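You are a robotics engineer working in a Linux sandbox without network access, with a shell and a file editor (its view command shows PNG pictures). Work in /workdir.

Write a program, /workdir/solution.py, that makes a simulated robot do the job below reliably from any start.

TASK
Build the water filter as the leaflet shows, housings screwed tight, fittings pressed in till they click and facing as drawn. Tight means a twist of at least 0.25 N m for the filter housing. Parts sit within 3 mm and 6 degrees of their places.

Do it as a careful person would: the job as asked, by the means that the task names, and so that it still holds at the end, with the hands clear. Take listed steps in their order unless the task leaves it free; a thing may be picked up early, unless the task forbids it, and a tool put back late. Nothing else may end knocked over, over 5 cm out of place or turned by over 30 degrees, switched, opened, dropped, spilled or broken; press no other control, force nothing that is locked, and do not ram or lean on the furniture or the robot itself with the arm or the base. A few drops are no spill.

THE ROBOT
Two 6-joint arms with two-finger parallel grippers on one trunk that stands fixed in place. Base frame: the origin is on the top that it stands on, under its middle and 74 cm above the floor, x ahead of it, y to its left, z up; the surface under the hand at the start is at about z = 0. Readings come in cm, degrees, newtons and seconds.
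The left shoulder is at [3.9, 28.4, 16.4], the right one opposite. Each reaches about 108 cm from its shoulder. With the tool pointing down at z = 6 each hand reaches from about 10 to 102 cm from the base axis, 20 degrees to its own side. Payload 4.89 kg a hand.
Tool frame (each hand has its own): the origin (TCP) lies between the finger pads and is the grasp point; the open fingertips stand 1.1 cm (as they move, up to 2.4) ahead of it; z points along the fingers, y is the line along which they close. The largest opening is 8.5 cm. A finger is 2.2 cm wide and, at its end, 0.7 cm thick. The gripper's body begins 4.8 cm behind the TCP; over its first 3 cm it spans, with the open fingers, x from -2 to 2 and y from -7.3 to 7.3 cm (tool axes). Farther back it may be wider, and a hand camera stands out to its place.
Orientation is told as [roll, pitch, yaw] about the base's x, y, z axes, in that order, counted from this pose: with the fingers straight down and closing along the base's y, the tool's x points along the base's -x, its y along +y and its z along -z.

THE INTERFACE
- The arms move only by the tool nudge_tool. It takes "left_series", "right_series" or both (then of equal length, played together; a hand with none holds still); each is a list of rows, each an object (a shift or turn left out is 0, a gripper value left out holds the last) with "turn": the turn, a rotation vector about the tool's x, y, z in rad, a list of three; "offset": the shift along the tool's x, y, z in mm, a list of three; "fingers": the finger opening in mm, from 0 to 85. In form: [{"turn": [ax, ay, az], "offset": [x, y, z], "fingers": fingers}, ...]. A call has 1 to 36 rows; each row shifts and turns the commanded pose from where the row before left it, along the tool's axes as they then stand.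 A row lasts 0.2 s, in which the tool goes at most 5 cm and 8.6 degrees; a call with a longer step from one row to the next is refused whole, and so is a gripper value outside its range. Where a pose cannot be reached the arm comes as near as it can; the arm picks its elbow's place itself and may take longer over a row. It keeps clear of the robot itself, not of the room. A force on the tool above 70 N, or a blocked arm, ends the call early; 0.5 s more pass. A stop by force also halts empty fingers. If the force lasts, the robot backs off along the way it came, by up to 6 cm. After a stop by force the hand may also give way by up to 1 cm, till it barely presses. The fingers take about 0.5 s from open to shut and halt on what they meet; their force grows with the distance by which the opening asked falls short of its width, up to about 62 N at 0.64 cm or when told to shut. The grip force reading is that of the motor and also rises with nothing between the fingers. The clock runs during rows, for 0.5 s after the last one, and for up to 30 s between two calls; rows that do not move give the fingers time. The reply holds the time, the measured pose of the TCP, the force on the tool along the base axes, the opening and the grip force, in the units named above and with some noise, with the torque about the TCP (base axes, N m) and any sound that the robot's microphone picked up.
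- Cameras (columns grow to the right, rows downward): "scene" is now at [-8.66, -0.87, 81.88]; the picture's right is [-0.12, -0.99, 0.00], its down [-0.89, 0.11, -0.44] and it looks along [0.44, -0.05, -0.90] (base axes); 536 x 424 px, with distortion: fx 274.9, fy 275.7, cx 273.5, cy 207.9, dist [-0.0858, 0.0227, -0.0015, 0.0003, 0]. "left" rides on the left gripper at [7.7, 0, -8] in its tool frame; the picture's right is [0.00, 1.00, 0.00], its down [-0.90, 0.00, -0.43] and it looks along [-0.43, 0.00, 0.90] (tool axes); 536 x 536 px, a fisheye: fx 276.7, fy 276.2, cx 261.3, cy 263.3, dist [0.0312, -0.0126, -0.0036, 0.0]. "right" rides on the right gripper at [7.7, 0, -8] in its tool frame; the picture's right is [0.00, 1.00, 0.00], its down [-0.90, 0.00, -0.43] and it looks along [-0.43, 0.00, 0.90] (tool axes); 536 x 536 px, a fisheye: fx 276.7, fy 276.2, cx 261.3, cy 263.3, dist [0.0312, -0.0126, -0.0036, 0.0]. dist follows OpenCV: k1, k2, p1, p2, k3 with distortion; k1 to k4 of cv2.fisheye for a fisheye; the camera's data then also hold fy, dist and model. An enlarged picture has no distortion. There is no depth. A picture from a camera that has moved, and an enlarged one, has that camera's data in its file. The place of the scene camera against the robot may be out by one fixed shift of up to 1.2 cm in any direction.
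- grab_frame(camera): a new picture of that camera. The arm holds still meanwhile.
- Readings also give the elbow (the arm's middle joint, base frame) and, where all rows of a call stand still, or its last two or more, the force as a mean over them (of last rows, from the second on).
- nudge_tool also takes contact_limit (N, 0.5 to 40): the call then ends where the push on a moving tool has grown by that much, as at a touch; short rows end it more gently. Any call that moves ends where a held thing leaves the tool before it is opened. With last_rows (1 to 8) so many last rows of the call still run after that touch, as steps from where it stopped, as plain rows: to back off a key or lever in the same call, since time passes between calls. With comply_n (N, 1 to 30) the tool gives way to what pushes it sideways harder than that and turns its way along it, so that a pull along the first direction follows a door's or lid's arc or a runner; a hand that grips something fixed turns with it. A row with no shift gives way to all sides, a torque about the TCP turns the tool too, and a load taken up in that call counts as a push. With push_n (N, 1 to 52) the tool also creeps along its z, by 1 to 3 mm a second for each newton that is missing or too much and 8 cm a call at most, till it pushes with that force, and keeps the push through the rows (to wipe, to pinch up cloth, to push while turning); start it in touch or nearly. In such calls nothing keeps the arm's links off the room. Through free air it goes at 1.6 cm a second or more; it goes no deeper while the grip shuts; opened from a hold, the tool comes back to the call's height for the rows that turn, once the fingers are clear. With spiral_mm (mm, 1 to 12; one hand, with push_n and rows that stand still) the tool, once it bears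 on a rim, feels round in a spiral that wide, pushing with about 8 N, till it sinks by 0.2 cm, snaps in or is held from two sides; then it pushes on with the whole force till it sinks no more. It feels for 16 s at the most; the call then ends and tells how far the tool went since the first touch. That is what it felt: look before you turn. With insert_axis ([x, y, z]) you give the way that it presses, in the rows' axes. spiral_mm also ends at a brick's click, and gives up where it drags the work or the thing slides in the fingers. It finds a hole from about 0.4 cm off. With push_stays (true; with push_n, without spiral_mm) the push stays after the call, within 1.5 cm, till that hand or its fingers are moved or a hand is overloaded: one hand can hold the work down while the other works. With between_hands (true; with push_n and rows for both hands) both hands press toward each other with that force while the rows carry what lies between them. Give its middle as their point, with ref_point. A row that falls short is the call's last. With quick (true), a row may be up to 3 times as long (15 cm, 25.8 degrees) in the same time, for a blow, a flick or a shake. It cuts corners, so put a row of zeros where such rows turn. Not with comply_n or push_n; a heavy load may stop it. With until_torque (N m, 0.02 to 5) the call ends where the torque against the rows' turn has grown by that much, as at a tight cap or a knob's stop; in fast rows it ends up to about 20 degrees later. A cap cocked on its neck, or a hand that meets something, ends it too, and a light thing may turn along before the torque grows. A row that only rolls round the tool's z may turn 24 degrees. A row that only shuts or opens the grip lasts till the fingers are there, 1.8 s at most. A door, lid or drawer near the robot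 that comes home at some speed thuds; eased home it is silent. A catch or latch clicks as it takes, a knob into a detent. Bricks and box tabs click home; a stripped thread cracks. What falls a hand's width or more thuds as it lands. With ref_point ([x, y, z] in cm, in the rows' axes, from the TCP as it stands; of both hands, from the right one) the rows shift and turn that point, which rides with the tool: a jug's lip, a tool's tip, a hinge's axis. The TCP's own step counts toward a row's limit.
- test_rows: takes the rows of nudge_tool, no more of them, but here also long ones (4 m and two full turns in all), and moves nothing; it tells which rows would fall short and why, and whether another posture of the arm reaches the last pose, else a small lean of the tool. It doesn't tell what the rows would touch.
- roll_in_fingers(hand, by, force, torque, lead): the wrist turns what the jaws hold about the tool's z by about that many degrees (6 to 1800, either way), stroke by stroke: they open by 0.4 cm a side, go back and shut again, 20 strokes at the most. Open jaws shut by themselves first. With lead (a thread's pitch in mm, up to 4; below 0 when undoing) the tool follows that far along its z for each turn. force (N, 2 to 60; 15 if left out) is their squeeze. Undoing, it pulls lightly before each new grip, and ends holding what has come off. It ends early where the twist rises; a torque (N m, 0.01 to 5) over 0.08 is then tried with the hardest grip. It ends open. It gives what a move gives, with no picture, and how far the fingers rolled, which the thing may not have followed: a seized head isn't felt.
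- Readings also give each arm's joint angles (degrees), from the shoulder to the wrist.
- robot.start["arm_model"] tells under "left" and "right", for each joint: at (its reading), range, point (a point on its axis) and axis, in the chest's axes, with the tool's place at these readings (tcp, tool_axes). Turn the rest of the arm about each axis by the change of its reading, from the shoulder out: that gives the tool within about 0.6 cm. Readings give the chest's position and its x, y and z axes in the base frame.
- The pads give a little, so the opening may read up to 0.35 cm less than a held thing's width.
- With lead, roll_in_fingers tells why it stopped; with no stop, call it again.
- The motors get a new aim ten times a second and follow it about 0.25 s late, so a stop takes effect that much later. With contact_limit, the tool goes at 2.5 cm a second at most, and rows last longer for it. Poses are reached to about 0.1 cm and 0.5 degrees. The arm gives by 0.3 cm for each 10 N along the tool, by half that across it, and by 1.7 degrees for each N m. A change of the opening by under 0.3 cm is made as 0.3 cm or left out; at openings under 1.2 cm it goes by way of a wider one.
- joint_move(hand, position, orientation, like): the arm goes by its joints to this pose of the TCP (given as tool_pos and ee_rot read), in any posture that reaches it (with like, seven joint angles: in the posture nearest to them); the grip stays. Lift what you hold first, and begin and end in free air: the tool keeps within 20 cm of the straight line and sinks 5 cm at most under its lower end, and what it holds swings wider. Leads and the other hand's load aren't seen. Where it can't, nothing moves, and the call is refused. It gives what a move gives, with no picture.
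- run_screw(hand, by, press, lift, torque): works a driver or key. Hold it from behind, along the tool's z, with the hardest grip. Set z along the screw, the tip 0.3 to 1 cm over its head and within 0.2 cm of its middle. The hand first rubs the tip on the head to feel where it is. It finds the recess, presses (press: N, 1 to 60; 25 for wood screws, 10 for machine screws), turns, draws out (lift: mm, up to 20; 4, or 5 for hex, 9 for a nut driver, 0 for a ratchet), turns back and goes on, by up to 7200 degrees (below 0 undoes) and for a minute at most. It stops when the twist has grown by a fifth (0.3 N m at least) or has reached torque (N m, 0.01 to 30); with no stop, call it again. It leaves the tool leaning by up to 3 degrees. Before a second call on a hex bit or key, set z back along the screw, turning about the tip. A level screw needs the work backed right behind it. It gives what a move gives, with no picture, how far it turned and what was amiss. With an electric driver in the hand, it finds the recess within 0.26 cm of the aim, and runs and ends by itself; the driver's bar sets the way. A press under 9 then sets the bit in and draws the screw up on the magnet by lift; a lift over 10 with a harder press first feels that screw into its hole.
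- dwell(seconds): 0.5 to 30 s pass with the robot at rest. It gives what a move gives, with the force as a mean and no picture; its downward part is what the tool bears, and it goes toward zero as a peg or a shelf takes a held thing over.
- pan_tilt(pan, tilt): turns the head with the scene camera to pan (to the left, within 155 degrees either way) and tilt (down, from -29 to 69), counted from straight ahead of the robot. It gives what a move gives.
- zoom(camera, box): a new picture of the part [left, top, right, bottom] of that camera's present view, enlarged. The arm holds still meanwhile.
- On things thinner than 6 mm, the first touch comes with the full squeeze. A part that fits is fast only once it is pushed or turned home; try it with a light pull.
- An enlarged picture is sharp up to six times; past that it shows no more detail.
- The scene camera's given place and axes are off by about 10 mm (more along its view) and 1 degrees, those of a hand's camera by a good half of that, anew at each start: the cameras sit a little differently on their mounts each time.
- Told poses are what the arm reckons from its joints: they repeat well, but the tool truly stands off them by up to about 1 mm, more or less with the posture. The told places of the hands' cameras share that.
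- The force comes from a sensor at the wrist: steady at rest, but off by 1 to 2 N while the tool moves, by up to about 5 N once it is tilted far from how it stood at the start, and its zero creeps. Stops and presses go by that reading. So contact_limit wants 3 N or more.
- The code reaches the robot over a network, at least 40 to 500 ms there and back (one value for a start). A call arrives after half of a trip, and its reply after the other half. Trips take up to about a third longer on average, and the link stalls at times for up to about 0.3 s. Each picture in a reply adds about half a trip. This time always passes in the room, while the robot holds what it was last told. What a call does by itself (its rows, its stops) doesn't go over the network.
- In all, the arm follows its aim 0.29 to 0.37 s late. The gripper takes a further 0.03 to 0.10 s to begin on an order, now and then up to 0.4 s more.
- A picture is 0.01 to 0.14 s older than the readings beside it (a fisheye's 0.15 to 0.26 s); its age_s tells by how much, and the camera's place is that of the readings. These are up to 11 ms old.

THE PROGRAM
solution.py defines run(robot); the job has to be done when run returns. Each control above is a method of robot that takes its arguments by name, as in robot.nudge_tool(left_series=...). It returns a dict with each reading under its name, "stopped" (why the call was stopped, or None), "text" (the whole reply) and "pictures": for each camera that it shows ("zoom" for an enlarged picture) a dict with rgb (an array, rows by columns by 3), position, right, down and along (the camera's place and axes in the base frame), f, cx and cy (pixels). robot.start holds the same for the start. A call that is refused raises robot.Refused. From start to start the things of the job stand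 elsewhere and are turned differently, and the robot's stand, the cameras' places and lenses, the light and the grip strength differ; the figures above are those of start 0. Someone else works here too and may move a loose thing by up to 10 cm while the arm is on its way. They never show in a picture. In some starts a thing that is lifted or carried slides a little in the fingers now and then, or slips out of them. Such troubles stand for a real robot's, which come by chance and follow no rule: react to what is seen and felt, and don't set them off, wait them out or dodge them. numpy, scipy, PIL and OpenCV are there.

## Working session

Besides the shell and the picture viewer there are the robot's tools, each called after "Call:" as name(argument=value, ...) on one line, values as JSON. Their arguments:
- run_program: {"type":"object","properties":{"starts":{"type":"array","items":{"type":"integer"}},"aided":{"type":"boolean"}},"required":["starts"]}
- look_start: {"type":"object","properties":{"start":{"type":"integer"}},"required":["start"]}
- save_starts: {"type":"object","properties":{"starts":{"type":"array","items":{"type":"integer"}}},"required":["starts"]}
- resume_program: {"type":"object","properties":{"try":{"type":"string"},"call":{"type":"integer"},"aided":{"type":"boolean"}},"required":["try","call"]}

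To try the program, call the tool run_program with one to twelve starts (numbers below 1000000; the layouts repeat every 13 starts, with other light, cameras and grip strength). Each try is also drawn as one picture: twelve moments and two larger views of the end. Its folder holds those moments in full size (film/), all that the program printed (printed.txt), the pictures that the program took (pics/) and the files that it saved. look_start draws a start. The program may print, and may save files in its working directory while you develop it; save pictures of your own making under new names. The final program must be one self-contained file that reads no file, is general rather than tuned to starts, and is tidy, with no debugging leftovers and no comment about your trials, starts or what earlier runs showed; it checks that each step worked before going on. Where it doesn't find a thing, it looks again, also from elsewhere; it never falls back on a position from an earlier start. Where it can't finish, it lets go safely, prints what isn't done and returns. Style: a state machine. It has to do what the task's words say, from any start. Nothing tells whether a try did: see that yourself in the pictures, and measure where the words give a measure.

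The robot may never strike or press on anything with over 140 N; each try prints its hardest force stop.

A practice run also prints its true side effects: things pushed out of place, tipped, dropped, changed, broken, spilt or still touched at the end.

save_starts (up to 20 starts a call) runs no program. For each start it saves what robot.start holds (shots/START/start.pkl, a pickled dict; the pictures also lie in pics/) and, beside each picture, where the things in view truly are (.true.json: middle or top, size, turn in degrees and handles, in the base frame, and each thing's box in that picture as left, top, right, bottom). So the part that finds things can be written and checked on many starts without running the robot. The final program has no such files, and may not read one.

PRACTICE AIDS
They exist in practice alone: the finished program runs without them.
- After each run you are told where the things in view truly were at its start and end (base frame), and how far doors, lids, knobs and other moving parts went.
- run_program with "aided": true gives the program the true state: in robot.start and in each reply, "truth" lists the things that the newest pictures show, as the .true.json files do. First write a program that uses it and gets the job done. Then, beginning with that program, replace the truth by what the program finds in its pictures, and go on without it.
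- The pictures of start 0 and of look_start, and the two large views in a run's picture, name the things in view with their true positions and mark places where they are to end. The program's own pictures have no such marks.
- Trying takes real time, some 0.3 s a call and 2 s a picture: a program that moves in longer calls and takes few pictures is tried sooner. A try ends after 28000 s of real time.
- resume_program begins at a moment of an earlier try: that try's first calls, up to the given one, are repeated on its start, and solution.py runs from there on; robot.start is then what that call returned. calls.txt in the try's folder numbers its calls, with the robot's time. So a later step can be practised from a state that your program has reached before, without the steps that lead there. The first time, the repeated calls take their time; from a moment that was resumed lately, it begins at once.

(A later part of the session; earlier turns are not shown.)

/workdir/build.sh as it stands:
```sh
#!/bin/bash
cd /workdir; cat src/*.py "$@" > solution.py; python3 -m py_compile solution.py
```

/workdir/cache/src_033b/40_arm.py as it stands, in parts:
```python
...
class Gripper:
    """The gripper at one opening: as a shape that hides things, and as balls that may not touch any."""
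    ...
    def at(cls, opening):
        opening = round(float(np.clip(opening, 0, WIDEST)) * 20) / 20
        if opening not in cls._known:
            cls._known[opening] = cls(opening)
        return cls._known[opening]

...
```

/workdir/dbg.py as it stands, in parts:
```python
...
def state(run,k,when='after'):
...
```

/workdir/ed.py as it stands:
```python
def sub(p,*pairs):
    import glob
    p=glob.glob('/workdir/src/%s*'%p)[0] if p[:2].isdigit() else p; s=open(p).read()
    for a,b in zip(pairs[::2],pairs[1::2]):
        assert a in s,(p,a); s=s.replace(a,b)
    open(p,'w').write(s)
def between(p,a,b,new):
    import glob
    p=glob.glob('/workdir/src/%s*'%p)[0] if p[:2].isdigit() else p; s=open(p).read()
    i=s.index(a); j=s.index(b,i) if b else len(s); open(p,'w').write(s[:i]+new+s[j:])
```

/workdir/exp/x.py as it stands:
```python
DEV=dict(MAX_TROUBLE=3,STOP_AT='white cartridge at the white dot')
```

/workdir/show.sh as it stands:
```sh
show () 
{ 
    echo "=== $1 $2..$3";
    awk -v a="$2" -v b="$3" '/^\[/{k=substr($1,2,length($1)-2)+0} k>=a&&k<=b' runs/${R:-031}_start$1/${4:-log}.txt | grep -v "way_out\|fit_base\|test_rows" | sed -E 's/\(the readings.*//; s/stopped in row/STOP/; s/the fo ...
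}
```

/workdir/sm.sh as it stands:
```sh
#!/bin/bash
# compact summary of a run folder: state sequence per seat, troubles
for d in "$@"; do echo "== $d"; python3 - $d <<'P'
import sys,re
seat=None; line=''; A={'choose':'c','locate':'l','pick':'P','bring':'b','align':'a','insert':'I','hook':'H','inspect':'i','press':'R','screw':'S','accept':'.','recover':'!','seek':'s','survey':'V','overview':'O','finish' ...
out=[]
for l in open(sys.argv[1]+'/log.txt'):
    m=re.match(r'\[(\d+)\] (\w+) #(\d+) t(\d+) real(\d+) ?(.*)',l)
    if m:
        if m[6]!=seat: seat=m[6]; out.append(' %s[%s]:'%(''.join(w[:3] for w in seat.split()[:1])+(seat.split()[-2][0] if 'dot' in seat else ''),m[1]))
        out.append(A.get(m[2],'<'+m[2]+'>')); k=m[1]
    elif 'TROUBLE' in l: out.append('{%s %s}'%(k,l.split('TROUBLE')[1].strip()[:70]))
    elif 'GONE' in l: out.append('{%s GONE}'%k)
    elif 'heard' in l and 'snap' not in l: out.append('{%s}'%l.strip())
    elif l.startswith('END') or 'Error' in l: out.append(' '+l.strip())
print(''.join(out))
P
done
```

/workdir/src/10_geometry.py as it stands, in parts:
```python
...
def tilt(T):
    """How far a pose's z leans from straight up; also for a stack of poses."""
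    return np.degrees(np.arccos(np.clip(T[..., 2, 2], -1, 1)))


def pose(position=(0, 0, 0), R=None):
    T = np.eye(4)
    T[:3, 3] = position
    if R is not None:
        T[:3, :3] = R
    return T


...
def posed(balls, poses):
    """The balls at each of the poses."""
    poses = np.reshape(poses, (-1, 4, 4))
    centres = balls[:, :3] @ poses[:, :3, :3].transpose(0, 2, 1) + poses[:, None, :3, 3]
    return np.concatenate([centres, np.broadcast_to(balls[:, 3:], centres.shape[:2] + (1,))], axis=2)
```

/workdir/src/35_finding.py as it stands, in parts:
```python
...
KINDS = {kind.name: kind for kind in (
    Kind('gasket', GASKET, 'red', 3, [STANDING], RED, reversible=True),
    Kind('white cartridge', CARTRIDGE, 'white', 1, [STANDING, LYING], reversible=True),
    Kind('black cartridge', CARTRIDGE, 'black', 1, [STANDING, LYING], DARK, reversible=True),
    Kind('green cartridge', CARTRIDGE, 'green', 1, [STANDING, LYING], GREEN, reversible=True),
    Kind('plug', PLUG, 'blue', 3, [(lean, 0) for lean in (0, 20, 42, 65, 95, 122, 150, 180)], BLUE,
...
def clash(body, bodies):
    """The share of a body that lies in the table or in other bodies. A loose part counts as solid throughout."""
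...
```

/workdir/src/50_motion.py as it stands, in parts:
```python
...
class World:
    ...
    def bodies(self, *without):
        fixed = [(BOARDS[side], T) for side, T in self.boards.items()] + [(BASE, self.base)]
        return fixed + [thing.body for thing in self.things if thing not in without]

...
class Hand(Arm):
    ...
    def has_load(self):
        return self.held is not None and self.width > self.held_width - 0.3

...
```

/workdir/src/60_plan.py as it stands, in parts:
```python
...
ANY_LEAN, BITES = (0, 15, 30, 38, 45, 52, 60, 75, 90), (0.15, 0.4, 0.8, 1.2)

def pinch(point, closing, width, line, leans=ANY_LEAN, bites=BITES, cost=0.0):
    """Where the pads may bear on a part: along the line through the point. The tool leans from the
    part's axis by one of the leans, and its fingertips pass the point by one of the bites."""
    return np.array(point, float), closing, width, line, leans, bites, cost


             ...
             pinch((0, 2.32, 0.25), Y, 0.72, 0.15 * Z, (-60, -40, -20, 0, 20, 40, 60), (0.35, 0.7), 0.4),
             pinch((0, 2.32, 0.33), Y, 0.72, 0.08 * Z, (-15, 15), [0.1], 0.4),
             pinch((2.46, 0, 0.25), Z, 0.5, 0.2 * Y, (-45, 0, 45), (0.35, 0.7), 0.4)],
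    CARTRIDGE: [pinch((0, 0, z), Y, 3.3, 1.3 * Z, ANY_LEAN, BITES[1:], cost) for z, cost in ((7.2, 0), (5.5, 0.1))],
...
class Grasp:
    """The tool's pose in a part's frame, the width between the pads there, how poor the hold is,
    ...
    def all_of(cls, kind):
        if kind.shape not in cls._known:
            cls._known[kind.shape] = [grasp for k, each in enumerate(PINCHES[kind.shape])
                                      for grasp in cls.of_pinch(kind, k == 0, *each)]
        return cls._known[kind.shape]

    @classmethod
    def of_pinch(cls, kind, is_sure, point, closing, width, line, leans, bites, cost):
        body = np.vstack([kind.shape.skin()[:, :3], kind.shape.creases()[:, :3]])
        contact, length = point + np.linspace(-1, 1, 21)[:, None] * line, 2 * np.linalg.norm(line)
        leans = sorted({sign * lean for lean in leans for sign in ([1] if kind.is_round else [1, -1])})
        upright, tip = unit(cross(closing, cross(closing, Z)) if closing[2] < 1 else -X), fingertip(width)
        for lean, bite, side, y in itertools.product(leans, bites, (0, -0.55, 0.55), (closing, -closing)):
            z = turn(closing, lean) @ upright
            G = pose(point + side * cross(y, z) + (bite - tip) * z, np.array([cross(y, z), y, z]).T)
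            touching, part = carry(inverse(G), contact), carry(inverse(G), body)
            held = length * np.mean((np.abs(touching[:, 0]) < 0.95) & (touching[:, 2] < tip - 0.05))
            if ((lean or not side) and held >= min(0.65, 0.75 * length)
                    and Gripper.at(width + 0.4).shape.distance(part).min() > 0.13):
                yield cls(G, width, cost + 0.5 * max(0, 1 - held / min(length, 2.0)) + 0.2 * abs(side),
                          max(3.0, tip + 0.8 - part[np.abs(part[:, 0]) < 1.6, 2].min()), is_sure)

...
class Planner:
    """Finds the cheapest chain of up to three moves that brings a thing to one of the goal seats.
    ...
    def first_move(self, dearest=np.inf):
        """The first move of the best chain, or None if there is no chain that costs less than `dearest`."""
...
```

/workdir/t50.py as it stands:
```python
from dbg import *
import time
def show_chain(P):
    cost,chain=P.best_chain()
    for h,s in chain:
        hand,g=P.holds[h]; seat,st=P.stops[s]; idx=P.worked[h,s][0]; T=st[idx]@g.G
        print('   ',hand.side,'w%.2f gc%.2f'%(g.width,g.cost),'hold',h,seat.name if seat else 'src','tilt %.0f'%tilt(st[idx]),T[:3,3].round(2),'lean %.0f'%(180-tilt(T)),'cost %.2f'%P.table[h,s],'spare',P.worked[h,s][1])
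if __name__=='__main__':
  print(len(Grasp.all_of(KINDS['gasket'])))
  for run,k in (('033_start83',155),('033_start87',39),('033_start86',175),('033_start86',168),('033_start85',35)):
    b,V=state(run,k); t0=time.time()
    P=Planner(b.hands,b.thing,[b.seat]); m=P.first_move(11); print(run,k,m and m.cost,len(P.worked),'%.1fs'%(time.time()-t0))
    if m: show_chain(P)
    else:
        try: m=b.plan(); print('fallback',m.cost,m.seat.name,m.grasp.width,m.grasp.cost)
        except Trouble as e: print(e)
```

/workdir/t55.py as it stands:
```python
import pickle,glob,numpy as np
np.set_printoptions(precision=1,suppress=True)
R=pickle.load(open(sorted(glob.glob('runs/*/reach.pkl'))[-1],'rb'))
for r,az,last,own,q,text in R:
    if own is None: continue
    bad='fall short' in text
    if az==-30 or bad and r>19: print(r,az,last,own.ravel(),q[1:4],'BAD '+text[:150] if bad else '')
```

```bash
cd /workdir; python3 t55.py
```

```text
15 -30 -135 [7.7 1.1 7.3 3.5] [-24.2 160.6 136.4] BAD left hand would fall short: row 13 (row 13: the arm would meet the robot's body; short by 1.4 cm and 0.0 degrees; another posture of the arm reaches t
15 -30 -90 [6.6 1.1 5.6 3.5] [-24.2 160.6 136.4] BAD left hand would fall short: row 13 (row 13: the arm would meet the robot's body; short by 1.4 cm and 0.0 degrees; another posture of the arm reaches t
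15 -30 -45 [4.7 1.1 4.2 3.5] [-24.2 160.6 136.4] BAD left hand would fall short: row 13 (row 13: the arm would meet the robot's body; short by 1.4 cm and 0.0 degrees; another posture of the arm reaches t
15 -30 0 [3.  1.1 2.5 3.5] [-24.2 160.6 136.4] BAD left hand would fall short: row 13 (row 13: the arm would meet the robot's body; short by 1.4 cm and 0.0 degrees; another posture of the arm reaches t
15 -30 45 [5.5 1.1 5.1 3.5] [-24.2 160.6 136.4] BAD left hand would fall short: row 13 (row 13: the arm would meet the robot's body; short by 1.4 cm and 0.0 degrees; another posture of the arm reaches t
15 -30 90 [6.3 1.1 5.5 3.5] [-24.2 160.6 136.4] BAD left hand would fall short: row 13 (row 13: the arm would meet the robot's body; short by 1.4 cm and 0.0 degrees; another posture of the arm reaches t
15 -30 135 [7.7 1.1 7.6 3.5] [-24.2 160.6 136.4] BAD left hand would fall short: row 13 (row 13: the arm would meet the robot's body; short by 1.4 cm and 0.0 degrees; another posture of the arm reaches t
15 -30 165 [7.2 1.1 7.  3.5] [-24.2 160.6 136.4] BAD left hand would fall short: row 13 (row 13: the arm would meet the robot's body; short by 1.4 cm and 0.0 degrees; another posture of the arm reaches t
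17 -30 -135 [7.7 2.4 7.7 4.6] [-18.9 158.4 139.5] 
17 -30 -90 [7.7 2.4 7.6 4.6] [-19.  158.4 139.5] 
17 -30 -45 [6.7 2.4 6.3 4.6] [-19.  158.5 139.5] 
17 -30 0 [5.  2.4 4.5 4.6] [-19.  158.4 139.5] 
17 -30 45 [7.4 2.4 7.  4.6] [-18.9 158.4 139.5] 
17 -30 90 [7.7 2.4 7.5 4.6] [-18.9 158.4 139.5] 
17 -30 135 [7.7 2.4 7.7 4.6] [-18.9 158.4 139.5] 
17 -30 165 [7.7 2.4 7.7 4.6] [-18.9 158.4 139.5] 
19 -30 -135 [7.7 3.8 7.7 5.8] [-14.4 156.1 141.7] 
19 -30 -90 [7.7 3.8 7.7 5.8] [-14.5 156.2 141.7] 
19 -30 -45 [7.7 3.8 7.7 5.8] [-14.5 156.2 141.7] 
19 -30 0 [7.  3.8 6.5 5.8] [-14.5 156.2 141.7] 
19 -30 45 [7.7 3.8 7.7 5.8] [-14.5 156.2 141.7] 
19 -30 90 [7.7 3.8 7.7 5.8] [-14.4 156.1 141.7] 
19 -30 135 [7.7 3.8 7.7 5.8] [-14.4 156.1 141.7] 
19 -30 165 [7.7 3.8 7.7 5.8] [-14.4 156.1 141.7] 
21 -30 -135 [7.7 5.3 7.7 7. ] [-10.5 153.7 143.2] 
21 -30 -90 [7.7 5.3 7.7 7. ] [-10.5 153.7 143.2] 
21 -30 -45 [7.7 5.3 7.7 7. ] [-10.5 153.7 143.2] 
21 -30 0 [7.7 5.3 7.7 7. ] [-10.5 153.7 143.2] 
21 -30 45 [7.7 5.3 7.7 7. ] [-10.5 153.7 143.2] 
21 -30 90 [7.7 5.3 7.7 7.1] [-10.5 153.7 143.2] 
21 -30 135 [7.7 5.3 7.7 7.1] [-10.5 153.7 143.2] 
21 -30 165 [7.7 5.3 7.7 7.1] [-10.5 153.7 143.2] 
21 20 -135 [ 1.6 -1.7  1.2  1.4] [-48.2 165.4 117.2] BAD left hand would fall short: row 13, 14 (row 13: the arm would meet the robot's body; short by 6.5 cm and 0.0 degrees; no clear posture reaches the las
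21 20 -90 [ 1.2 -1.7 -0.6  1.4] [-48.3 165.4 117.2] BAD left hand would fall short: row 13, 14 (row 13: the arm would meet the robot's body; short by 6.5 cm and 0.0 degrees; no clear posture reaches the las
21 20 -45 [-1.3 -1.7 -2.2  1.4] [-48.3 165.4 117.2] BAD left hand would fall short: row 13, 14 (row 13: the arm would meet the robot's body; short by 6.5 cm and 0.0 degrees; no clear posture reaches the las
21 20 0 [-2.8 -1.7 -4.   1.4] [-48.3 165.4 117.2] BAD left hand would fall short: row 13, 14 (row 13: the arm would meet the robot's body; short by 6.5 cm and 0.0 degrees; no clear posture reaches the las
21 20 45 [ 0.1 -1.7 -0.7  1.4] [-48.2 165.4 117.2] BAD left hand would fall short: row 13, 14 (row 13: the arm would meet the robot's body; short by 6.4 cm and 0.0 degrees; no clear posture reaches the las
21 20 90 [ 0.5 -1.7 -0.9  1.4] [-48.2 165.4 117.2] BAD left hand would fall short: row 13, 14 (row 13: the arm would meet the robot's body; short by 6.5 cm and 0.0 degrees; no clear posture reaches the las
21 20 135 [ 1.5 -1.7  1.2  1.4] [-48.2 165.4 117.3] BAD left hand would fall short: row 13, 14 (row 13: the arm would meet the robot's body; short by 6.5 cm and 0.0 degrees; no clear posture reaches the las
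21 20 165 [ 0.8 -1.7  0.5  1.4] [-48.2 165.4 117.2] BAD left hand would fall short: row 13, 14 (row 13: the arm would meet the robot's body; short by 6.5 cm and 0.0 degrees; no clear posture reaches the las
23 -30 -135 [7.7 6.8 7.7 8.4] [ -7.  151.2 144.2] 
23 -30 -90 [7.7 6.8 7.7 8.4] [ -7.  151.2 144.2] 
23 -30 -45 [7.7 6.8 7.7 8.4] [ -7.  151.2 144.2] 
23 -30 0 [7.7 6.8 7.7 8.4] [ -7.  151.2 144.2] 
23 -30 45 [7.7 6.8 7.7 8.4] [ -7.  151.2 144.2] 
23 -30 90 [7.7 6.8 7.7 8.4] [ -7.  151.2 144.2] 
23 -30 135 [7.7 6.8 7.7 8.4] [ -7.  151.2 144.2] 
23 -30 165 [7.7 6.8 7.7 8.4] [ -7.  151.2 144.2] 
23 20 -135 [ 3.7 -1.1  3.2  1.8] [-38.7 164.2 125.5] BAD left hand would fall short: row 13, 14 (row 13: the arm would meet the robot's body; short by 4.8 cm and 0.0 degrees; no clear posture reaches the las
23 20 -90 [ 2.9 -1.1  1.4  1.8] [-38.8 164.2 125.5] BAD left hand would fall short: row 13, 14 (row 13: the arm would meet the robot's body; short by 4.8 cm and 0.0 degrees; no clear posture reaches the las
23 20 -45 [ 0.6 -1.1 -0.1  1.8] [-38.8 164.2 125.5] BAD left hand would fall short: row 13, 14 (row 13: the arm would meet the robot's body; short by 4.8 cm and 0.0 degrees; no clear posture reaches the las
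23 20 0 [-1.  -1.1 -1.8  1.8] [-38.7 164.2 125.5] BAD left hand would fall short: row 13, 14 (row 13: the arm would meet the robot's body; short by 4.8 cm and 0.0 degrees; no clear posture reaches the las
23 20 45 [ 1.8 -1.1  1.2  1.8] [-38.7 164.2 125.5] BAD left hand would fall short: row 13, 14 (row 13: the arm would meet the robot's body; short by 4.7 cm and 0.0 degrees; no clear posture reaches the las
23 20 90 [ 2.3 -1.1  1.2  1.8] [-38.7 164.2 125.5] BAD left hand would fall short: row 13, 14 (row 13: the arm would meet the robot's body; short by 4.7 cm and 0.0 degrees; no clear posture reaches the las
23 20 135 [ 3.6 -1.1  3.3  1.8] [-38.7 164.2 125.6] BAD left hand would fall short: row 13, 14 (row 13: the arm would meet the robot's body; short by 4.8 cm and 0.0 degrees; no clear posture reaches the las
23 20 165 [ 2.9 -1.1  2.7  1.8] [-38.7 164.2 125.5] BAD left hand would fall short: row 13, 14 (row 13: the arm would meet the robot's body; short by 4.8 cm and 0.0 degrees; no clear posture reaches the las
25 -30 -135 [7.7 8.3 7.7 9.8] [ -3.9 148.6 144.7] 
25 -30 -90 [7.7 8.3 7.7 9.8] [ -3.9 148.6 144.7] 
25 -30 -45 [7.7 8.3 7.7 9.7] [ -3.9 148.6 144.7] 
25 -30 0 [7.7 8.3 7.7 9.8] [ -3.9 148.6 144.7] 
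25 -30 45 [7.7 8.3 7.7 9.8] [ -3.9 148.6 144.7] 
25 -30 90 [7.7 8.3 7.7 9.8] [ -3.9 148.6 144.7] 
25 -30 135 [7.7 8.3 7.7 9.8] [ -3.9 148.6 144.7] 
25 -30 165 [7.7 8.3 7.7 9.8] [ -3.9 148.6 144.7] 
25 20 -135 [ 5.8 -0.1  5.2  2.5] [-30.9 162.6 131.7] BAD left hand would fall short: row 13, 14 (row 13: the arm would meet the robot's body; short by 3.2 cm and 0.0 degrees; another posture of the arm reach
25 20 -90 [ 4.7 -0.2  3.5  2.5] [-30.9 162.6 131.7] BAD left hand would fall short: row 13, 14 (row 13: the arm would meet the robot's body; short by 3.2 cm and 0.0 degrees; another posture of the arm reach
25 20 -45 [ 2.6 -0.2  2.1  2.5] [-30.9 162.6 131.7] BAD left hand would fall short: row 13, 14 (row 13: the arm would meet the robot's body; short by 3.2 cm and 0.0 degrees; another posture of the arm reach
25 20 0 [ 1.  -0.2  0.3  2.5] [-30.9 162.6 131.7] BAD left hand would fall short: row 13, 14 (row 13: the arm would meet the robot's body; short by 3.2 cm and 0.0 degrees; no clear posture reaches the las
25 20 45 [ 3.6 -0.1  3.1  2.5] [-30.9 162.6 131.7] BAD left hand would fall short: row 13, 14 (row 13: the arm would meet the robot's body; short by 3.2 cm and 0.0 degrees; another posture of the arm reach
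25 20 90 [ 4.2 -0.1  3.3  2.5] [-30.9 162.6 131.7] BAD left hand would fall short: row 13, 14 (row 13: the arm would meet the robot's body; short by 3.2 cm and 0.0 degrees; another posture of the arm reach
25 20 135 [ 5.6 -0.1  5.4  2.5] [-30.8 162.6 131.7] BAD left hand would fall short: row 13, 14 (row 13: the arm would meet the robot's body; short by 3.2 cm and 0.0 degrees; another posture of the arm reach
25 20 165 [ 5.  -0.1  4.8  2.5] [-30.9 162.6 131.7] BAD left hand would fall short: row 13, 14 (row 13: the arm would meet the robot's body; short by 3.2 cm and 0.0 degrees; another posture of the arm reach
```

```bash
cd /workdir; python3 - <<'E'
from ed import *
sub('60',"             pinch((0, 2.32, 0.33), Y, 0.72, 0.08 * Z, (-15, 15), [0.1], 0.4),\n","             pinch((0, 2.36, 0.33), Y, 0.6, 0.08 * Z, (-35, -20, 20, 35), [0.1], 0.4, (-0.85, 0.85)),\n",
"bites=BITES, cost=0.0):","bites=BITES, cost=0.0, sides=(0, -0.55, 0.55)):",
"""    part's axis by one of the leans, and its fingertips pass the point by one of the bites.\"\"\"
    return np.array(point, float), closing, width, line, leans, bites, cost""","""    part's axis by one of the leans, its fingertips pass the point by one of the bites, and the
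    point lies off the pads' middle by one of the sides.\"\"\"
    return np.array(point, float), closing, width, line, leans, bites, cost, sides""",
"line, leans, bites, cost):\n        body","line, leans, bites, cost, sides):\n        body",
"itertools.product(leans, bites, (0, -0.55, 0.55), (closing, -closing))","itertools.product(leans, bites, sides, (closing, -closing))")
sub('50',"self.width > self.held_width - 0.3","self.width > max(self.held_width - 0.3, self.held_width / 2)")
E
cat > t54.py <<'E'
from t50 import *
for g in Grasp.all_of(KINDS['gasket']):
    if g.width==0.6: print(g.G[:3,3].round(2),'lean %.0f'%(180-tilt(g.G)),'low %.2f'%posed(Gripper.at(.6).balls,[g.G])[0][:,2].min(),g.cost)
b,V=state('037_start87',17); th=b.thing; w=b.world
for y in range(56,-2,-6):
    line=''
    for x in range(2,30,4):
        th.T=pose((x,y,0))
        if clash(th.body,w.bodies(th)+w.room)>0: line+='   - '; continue
        m=Planner(b.hands,th,[b.seat]).first_move(11); line+=' %4.1f'%m.cost if m else '  XX '
    print('%3d'%y,line)
E
python3 t54.py
```

```text
[-0.65  2.36  2.74] lean 35 low 0.10 0.6414285714285715
[-0.65  2.36  2.74] lean 35 low 0.10 0.6414285714285715
[-0.    2.36  2.82] lean 20 low 0.15 0.6652380952380952
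[-0.    2.36  2.82] lean 20 low 0.15 0.6652380952380952
[0.   2.36 2.82] lean 20 low 0.15 0.6652380952380952
[0.   2.36 2.82] lean 20 low 0.15 0.6652380952380952
[0.65 2.36 2.74] lean 35 low 0.10 0.6414285714285715
[0.65 2.36 2.74] lean 35 low 0.10 0.6414285714285715
 56    -    -    -    -    -    -    - 
 50   XX   XX   XX   XX   4.8  4.9  4.9
 44   XX   XX   XX   XX   4.9  2.5  2.4
 38   XX   XX   XX   XX   4.8  4.6   - 
 32   XX   XX   XX   4.8  4.5  4.5   - 
 26   XX   XX   4.8  4.8  4.5  4.5   - 
 20   4.8  4.8  4.8  4.5  4.4  2.2   - 
 14   4.5  2.5  2.4  2.4  2.1  2.1   - 
  8   2.2  2.2   -    -    -    -   2.1
  2    -    -    -    -    -    -    - 
```

```bash
cd /workdir; echo "/workdir/runs/037_start87 17" > resume.txt; echo "DEV=dict(MAX_TROUBLE=2,MAX_TIME=400,STOP_AT='white cartridge at the white dot')" > exp/x.py; ./build.sh exp/dev.py exp/x.py; sed -n 329,331p runs/037_start87/calls.txt
```

```text
329 596.2 s nudge_tool
330 596.4 s zoom
331 602.2 s nudge_tool
```

Call:
resume_program(try="037_start87", call=330, aided=true)

```text
start 87: the program ran to its end; ended at 741 s after 95 calls; force stops 0; side effects: none; picture: runs/040_start87/film.png
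truly, at the start (base frame, cm): water filter base middle [26.2, -2.7, 2.5], turned -38.0 degrees; red gasket middle [29.2, 36.3, 2.1], turned -90.0 degrees; white filter cartridge middle [47.8, 27.6, 5.3], turned -91.0 degrees; blue cartridge plug middle [39.3, 30.7, 2.2], turned 174.0 degrees; red gasket middle [29.2, 28.5, 2.1], turned -90.0 degrees; black filter cartridge middle [43.1, 19.5, 5.3], turned -101.0 degrees; blue cartridge plug middle [36.8, 25.7, 2.2], turned -21.0 degrees; red gasket middle [29.2, 20.7, 2.1], turned -90.0 degrees; green filter cartridge middle [44.0, 40.2, 5.3], turned -168.0 degrees; blue cartridge plug middle [50.2, 34.5, 1.2], turned -28.0 degrees; spout collar middle [29.2, -43.0, 2.3], turned -90.0 degrees; filter housing middle [43.7, -25.1, 3.7], turned -14.0 degrees; filter housing middle [47.8, -33.4, 3.7], turned -173.0 degrees; filter housing middle [47.6, -44.2, 3.7], turned 29.0 degrees; inlet elbow middle [33.8, -23.0, 1.4], turned 111.0 degrees; pressure gauge middle [41.0, -44.5, 1.9], turned 8.0 degrees
truly, at the end (base frame, cm): water filter base middle [26.2, -2.7, 2.5], turned -39.0 degrees; red gasket middle [26.3, -2.7, 3.5], turned -84.0 degrees; white filter cartridge middle [47.8, 27.6, 5.3], turned -91.0 degrees; blue cartridge plug middle [39.3, 30.7, 2.2], turned 174.0 degrees; red gasket middle [19.6, 2.5, 3.5], turned -84.0 degrees; black filter cartridge middle [43.1, 19.5, 5.3], turned -101.0 degrees; blue cartridge plug middle [36.8, 25.7, 2.2], turned -21.0 degrees; red gasket middle [32.8, -8.0, 3.5], turned 51.0 degrees; green filter cartridge middle [44.0, 40.2, 5.3], turned -168.0 degrees; blue cartridge plug middle [50.2, 34.5, 1.2], turned -28.0 degrees; spout collar middle [29.2, -43.0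, 2.3], turned -90.0 degrees; filter housing middle [43.7, -25.1, 3.7], turned -14.0 degrees; filter housing middle [47.8, -33.4, 3.7], turned -173.0 degrees; filter housing middle [47.6, -44.2, 3.7], turned 29.0 degrees; inlet elbow middle [33.8, -23.0, 1.4], turned 111.0 degrees; pressure gauge middle [41.0, -44.5, 1.9], turned 8.0 degrees
END todo 14 troubles 1 real 134
```

```bash
cd /workdir; export R=040; source show.sh; show 87 0 22 log 200 | grep -v zoom | head -50; ./sm.sh runs/040*
```

```text
=== 87 0..22
[0] pick #331 t0 real1 gasket at the green dot
      first_move gasket n38 4.45 left w0.60 gcost0.67 lean20 open2.2 -> table lean15 
      fit in pick moved [-0.02 -0.01  0.  ] [ 0. -0. -0.] agree 0.84 vis 0.91 0.84 | true [15.8, 18.3, 0.3] t0 y-129.0 err [-0.03 -0.01 -0.05]
  !!! TROUBLE the part has slipped out
[1] recover #341 t612 real14 gasket at the green dot
[2] seek #344 t617 real17 gasket at the green dot
      detect ['gasket'] any=(False,)
          gasket 0.94 [15.57 18.3  -0.  ] t0.0 y-0 | true [15.6, 18.3, 0.3] t0 y-125.0 err [-0.03 -0.   -0.05] 
      detect [] any=(True,) 
[3] seek #353 t632 real32 gasket at the green dot
[4] choose #353 t632 real32 gasket at the green dot
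[5] locate #353 t632 real32 gasket at the green dot
      detect ['gasket'] any=(False,)
          gasket 0.85 [15.58 18.32  0.  ] t0.0 y-0 | true [15.6, 18.3, 0.3] t0 y-125.0 err [-0.02  0.02 -0.05] 
[6] pick #359 t648 real45 gasket at the green dot
      first_move gasket n38 4.55 left w0.60 gcost0.67 lean20 open2.2 -> table lean15 
      fit in pick moved [-0.03 -0.02  0.  ] [ 0. -0.  0.] agree 0.88 vis 0.81 0.88 | true [15.6, 18.3, 0.3] t0 y-125.0 err [-0.05  0.   -0.05]
      measure_grip 0.80 d[-0.18  0.03 -0.22] r[-0.  -0.8 -0.5] w0.38 at [15.8  18.33  3.27] t0.6 y-180 | true [15.9, 18.4, 3.4] t0 y-134.0 err [-0.1  -0.07  0.12] 
[7] bring #368 t663 real58 gasket at the green dot
      first_move gasket n23 3.11 left w0.60 gcost0.00 lean20 open0.6 -> table lean14 
      measure_grip 0.81 d[-0.23  0.03 -0.2 ] r[ 0.   1.  -0.5] w0.38 at [43.8   1.87  3.2 ] t33.2 y-0 | true [43.8, 1.8, 3.3] t34 y50.0 err [0.14 0.07 0.11] 
[8] align #372 t674 real70 gasket at the green dot
[9] insert #374 t677 real73 gasket at the green dot
[10] release #375 t678 real75 gasket at the green dot
      release at [43.83  2.01  1.59] t35.1 y0 height 0.05 
[11] choose #377 t682 real77 gasket at the green dot
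[12] locate #377 t682 real77 gasket at the green dot
      detect ['gasket'] any=(False,)
          gasket 0.89 [43.18  1.82 -0.  ] t0.0 y0 | true [43.2, 1.8, 0.3] t0 y45.0 err [-0.02  0.02 -0.05] 
[13] pick #386 t690 real85 gasket at the green dot
      first_move gasket n5 2.13 left w0.72 gcost0.00 lean0 open2.3 -> gasket at the green dot lean0 
      fit in pick moved [ 0.04 -0.01  0.  ] [ 0.  0. -0.] agree 0.87 vis 0.84 0.87 | true [43.2, 1.8, 0.3] t0 y45.0 err [ 0.02  0.02 -0.05]
      measure_grip 0.85 d[ 0.03 -0.02  0.  ] r[-0.1 -1.5 -0. ] w0.63 at [43.21  1.79  3.24] t1.5 y-180 | true [43.2, 1.8, 3.4] t0 y45.0 err [ 0.02 -0.01  0.09] 
[14] bring #395 t704 real96 gasket at the green dot
      first_move gasket n2 1.25 left w0.72 gcost0.00 lean3 open0.7 -> gasket at the green dot lean2 
      measure_grip 0.83 d[ 0.05 -0.01  0.04] r[-0.1 -0.3 -0. ] w0.63 at [32.98 -7.94  6.49] t1.2 y-174 | true [32.9, -7.9, 6.7] t2 y51.0 err [ 0.07 -0.04  0.04] 
[15] align #400 t711 real104 gasket at the green dot
      measure_grip 0.85 d[ 0.05 -0.02  0.04] r[-0.1 -0.1 -0. ] w0.63 at [33.   -7.95  5.43] t0.5 y-174 | true [32.9, -8.0, 5.6] t1 y51.0 err [0.09 0.05 0.08] 
      refit moved [-0.1   0.   -0.04] score 0.86 vis 0.47 
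[16] hook #404 t715 real110 gasket at the green dot
[17] release #407 t720 real116 gasket at the green dot
      release at [32.84 -8.02  4.88] t5.0 y-174 height 1.68 
[18] inspect #409 t724 real118 gasket at the green dot
      follow_base True 0.88 [26.25 -2.64  0.  ] t0.0 y-39 | true [26.2, -2.7] y-39.0 
      seen 0.88 [32.83 -8.05  4.78] t6.1 y-39 off [-0.05 -0.09  1.57] yawerr 0.0 | true [32.8, -8.0, 5.0] t7 y51.0 err [ 0.03 -0.03  0.03]
[19] press #413 t726 real121 gasket at the green dot
      refit moved [-0.01  0.01 -0.03] score 0.84 vis 0.53 
      press pressed True 
[20] inspect #421 t738 real131 gasket at the green dot
== runs/040_start87
 gasg[0]:P{0 the part has slipped out}!ssclPbaIrclPbaHriRi. END todo 14 troubles 1 t740 real134
```

```bash
cd /workdir; ls; ls runs | tail -5; cat build.sh; cat exp/lim.py; wc -l src/*
```

```text
__pycache__
build.sh
cache
cal11.pkl
cal12.npy
cal12.pkl
dbg.py
e1.py
e2.py
ed.py
exp
f1.py
m7.py
m7b.py
m7c.py
m7d.py
m7e.py
m7f.py
m7g.py
m7h.py
m7i.py
meas1.py
meas2.py
mk.sh
mont.py
ov.py
pics
pv.py
rect.py
resume.txt
runs
selfc.py
shots
show.sh
sm.sh
solution.py
src
start0
sv.py
t1.py
t10.py
t11.py
t12.py
t13.py
t14.py
t15.py
t16.py
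t17.py
t18.py
t2.py
t20.py
t21.py
t22.py
t23.py
t24.py
t25.py
t26.py
t27.py
t28.py
t3.py
t30.py
t31.py
t32.py
t33.py
t34.py
t35.py
t36.py
t37.py
t38.py
t39.py
t4.py
t40.py
t41.py
t42.py
t43.py
t44.py
t45.py
t46.py
t47.py
t48.py
t49.py
t5.py
t50.py
t51.py
t52.py
t53.py
t54.py
t55.py
t6.py
t7.py
t8.py
t9.py
tt.py
v
036_start87
037_start87
038_start87
039_start87
040_start87
#!/bin/bash
cd /workdir; cat src/*.py "$@" > solution.py; python3 -m py_compile solution.py
DEV=dict(MAX_TROUBLE=8,MAX_TIME=7000)
    14 src/00_head.py
   260 src/10_geometry.py
    58 src/20_parts.py
   365 src/30_vision.py
   187 src/35_finding.py
   274 src/40_arm.py
   214 src/50_motion.py
   316 src/60_plan.py
   575 src/70_builder.py
  2263 total
```

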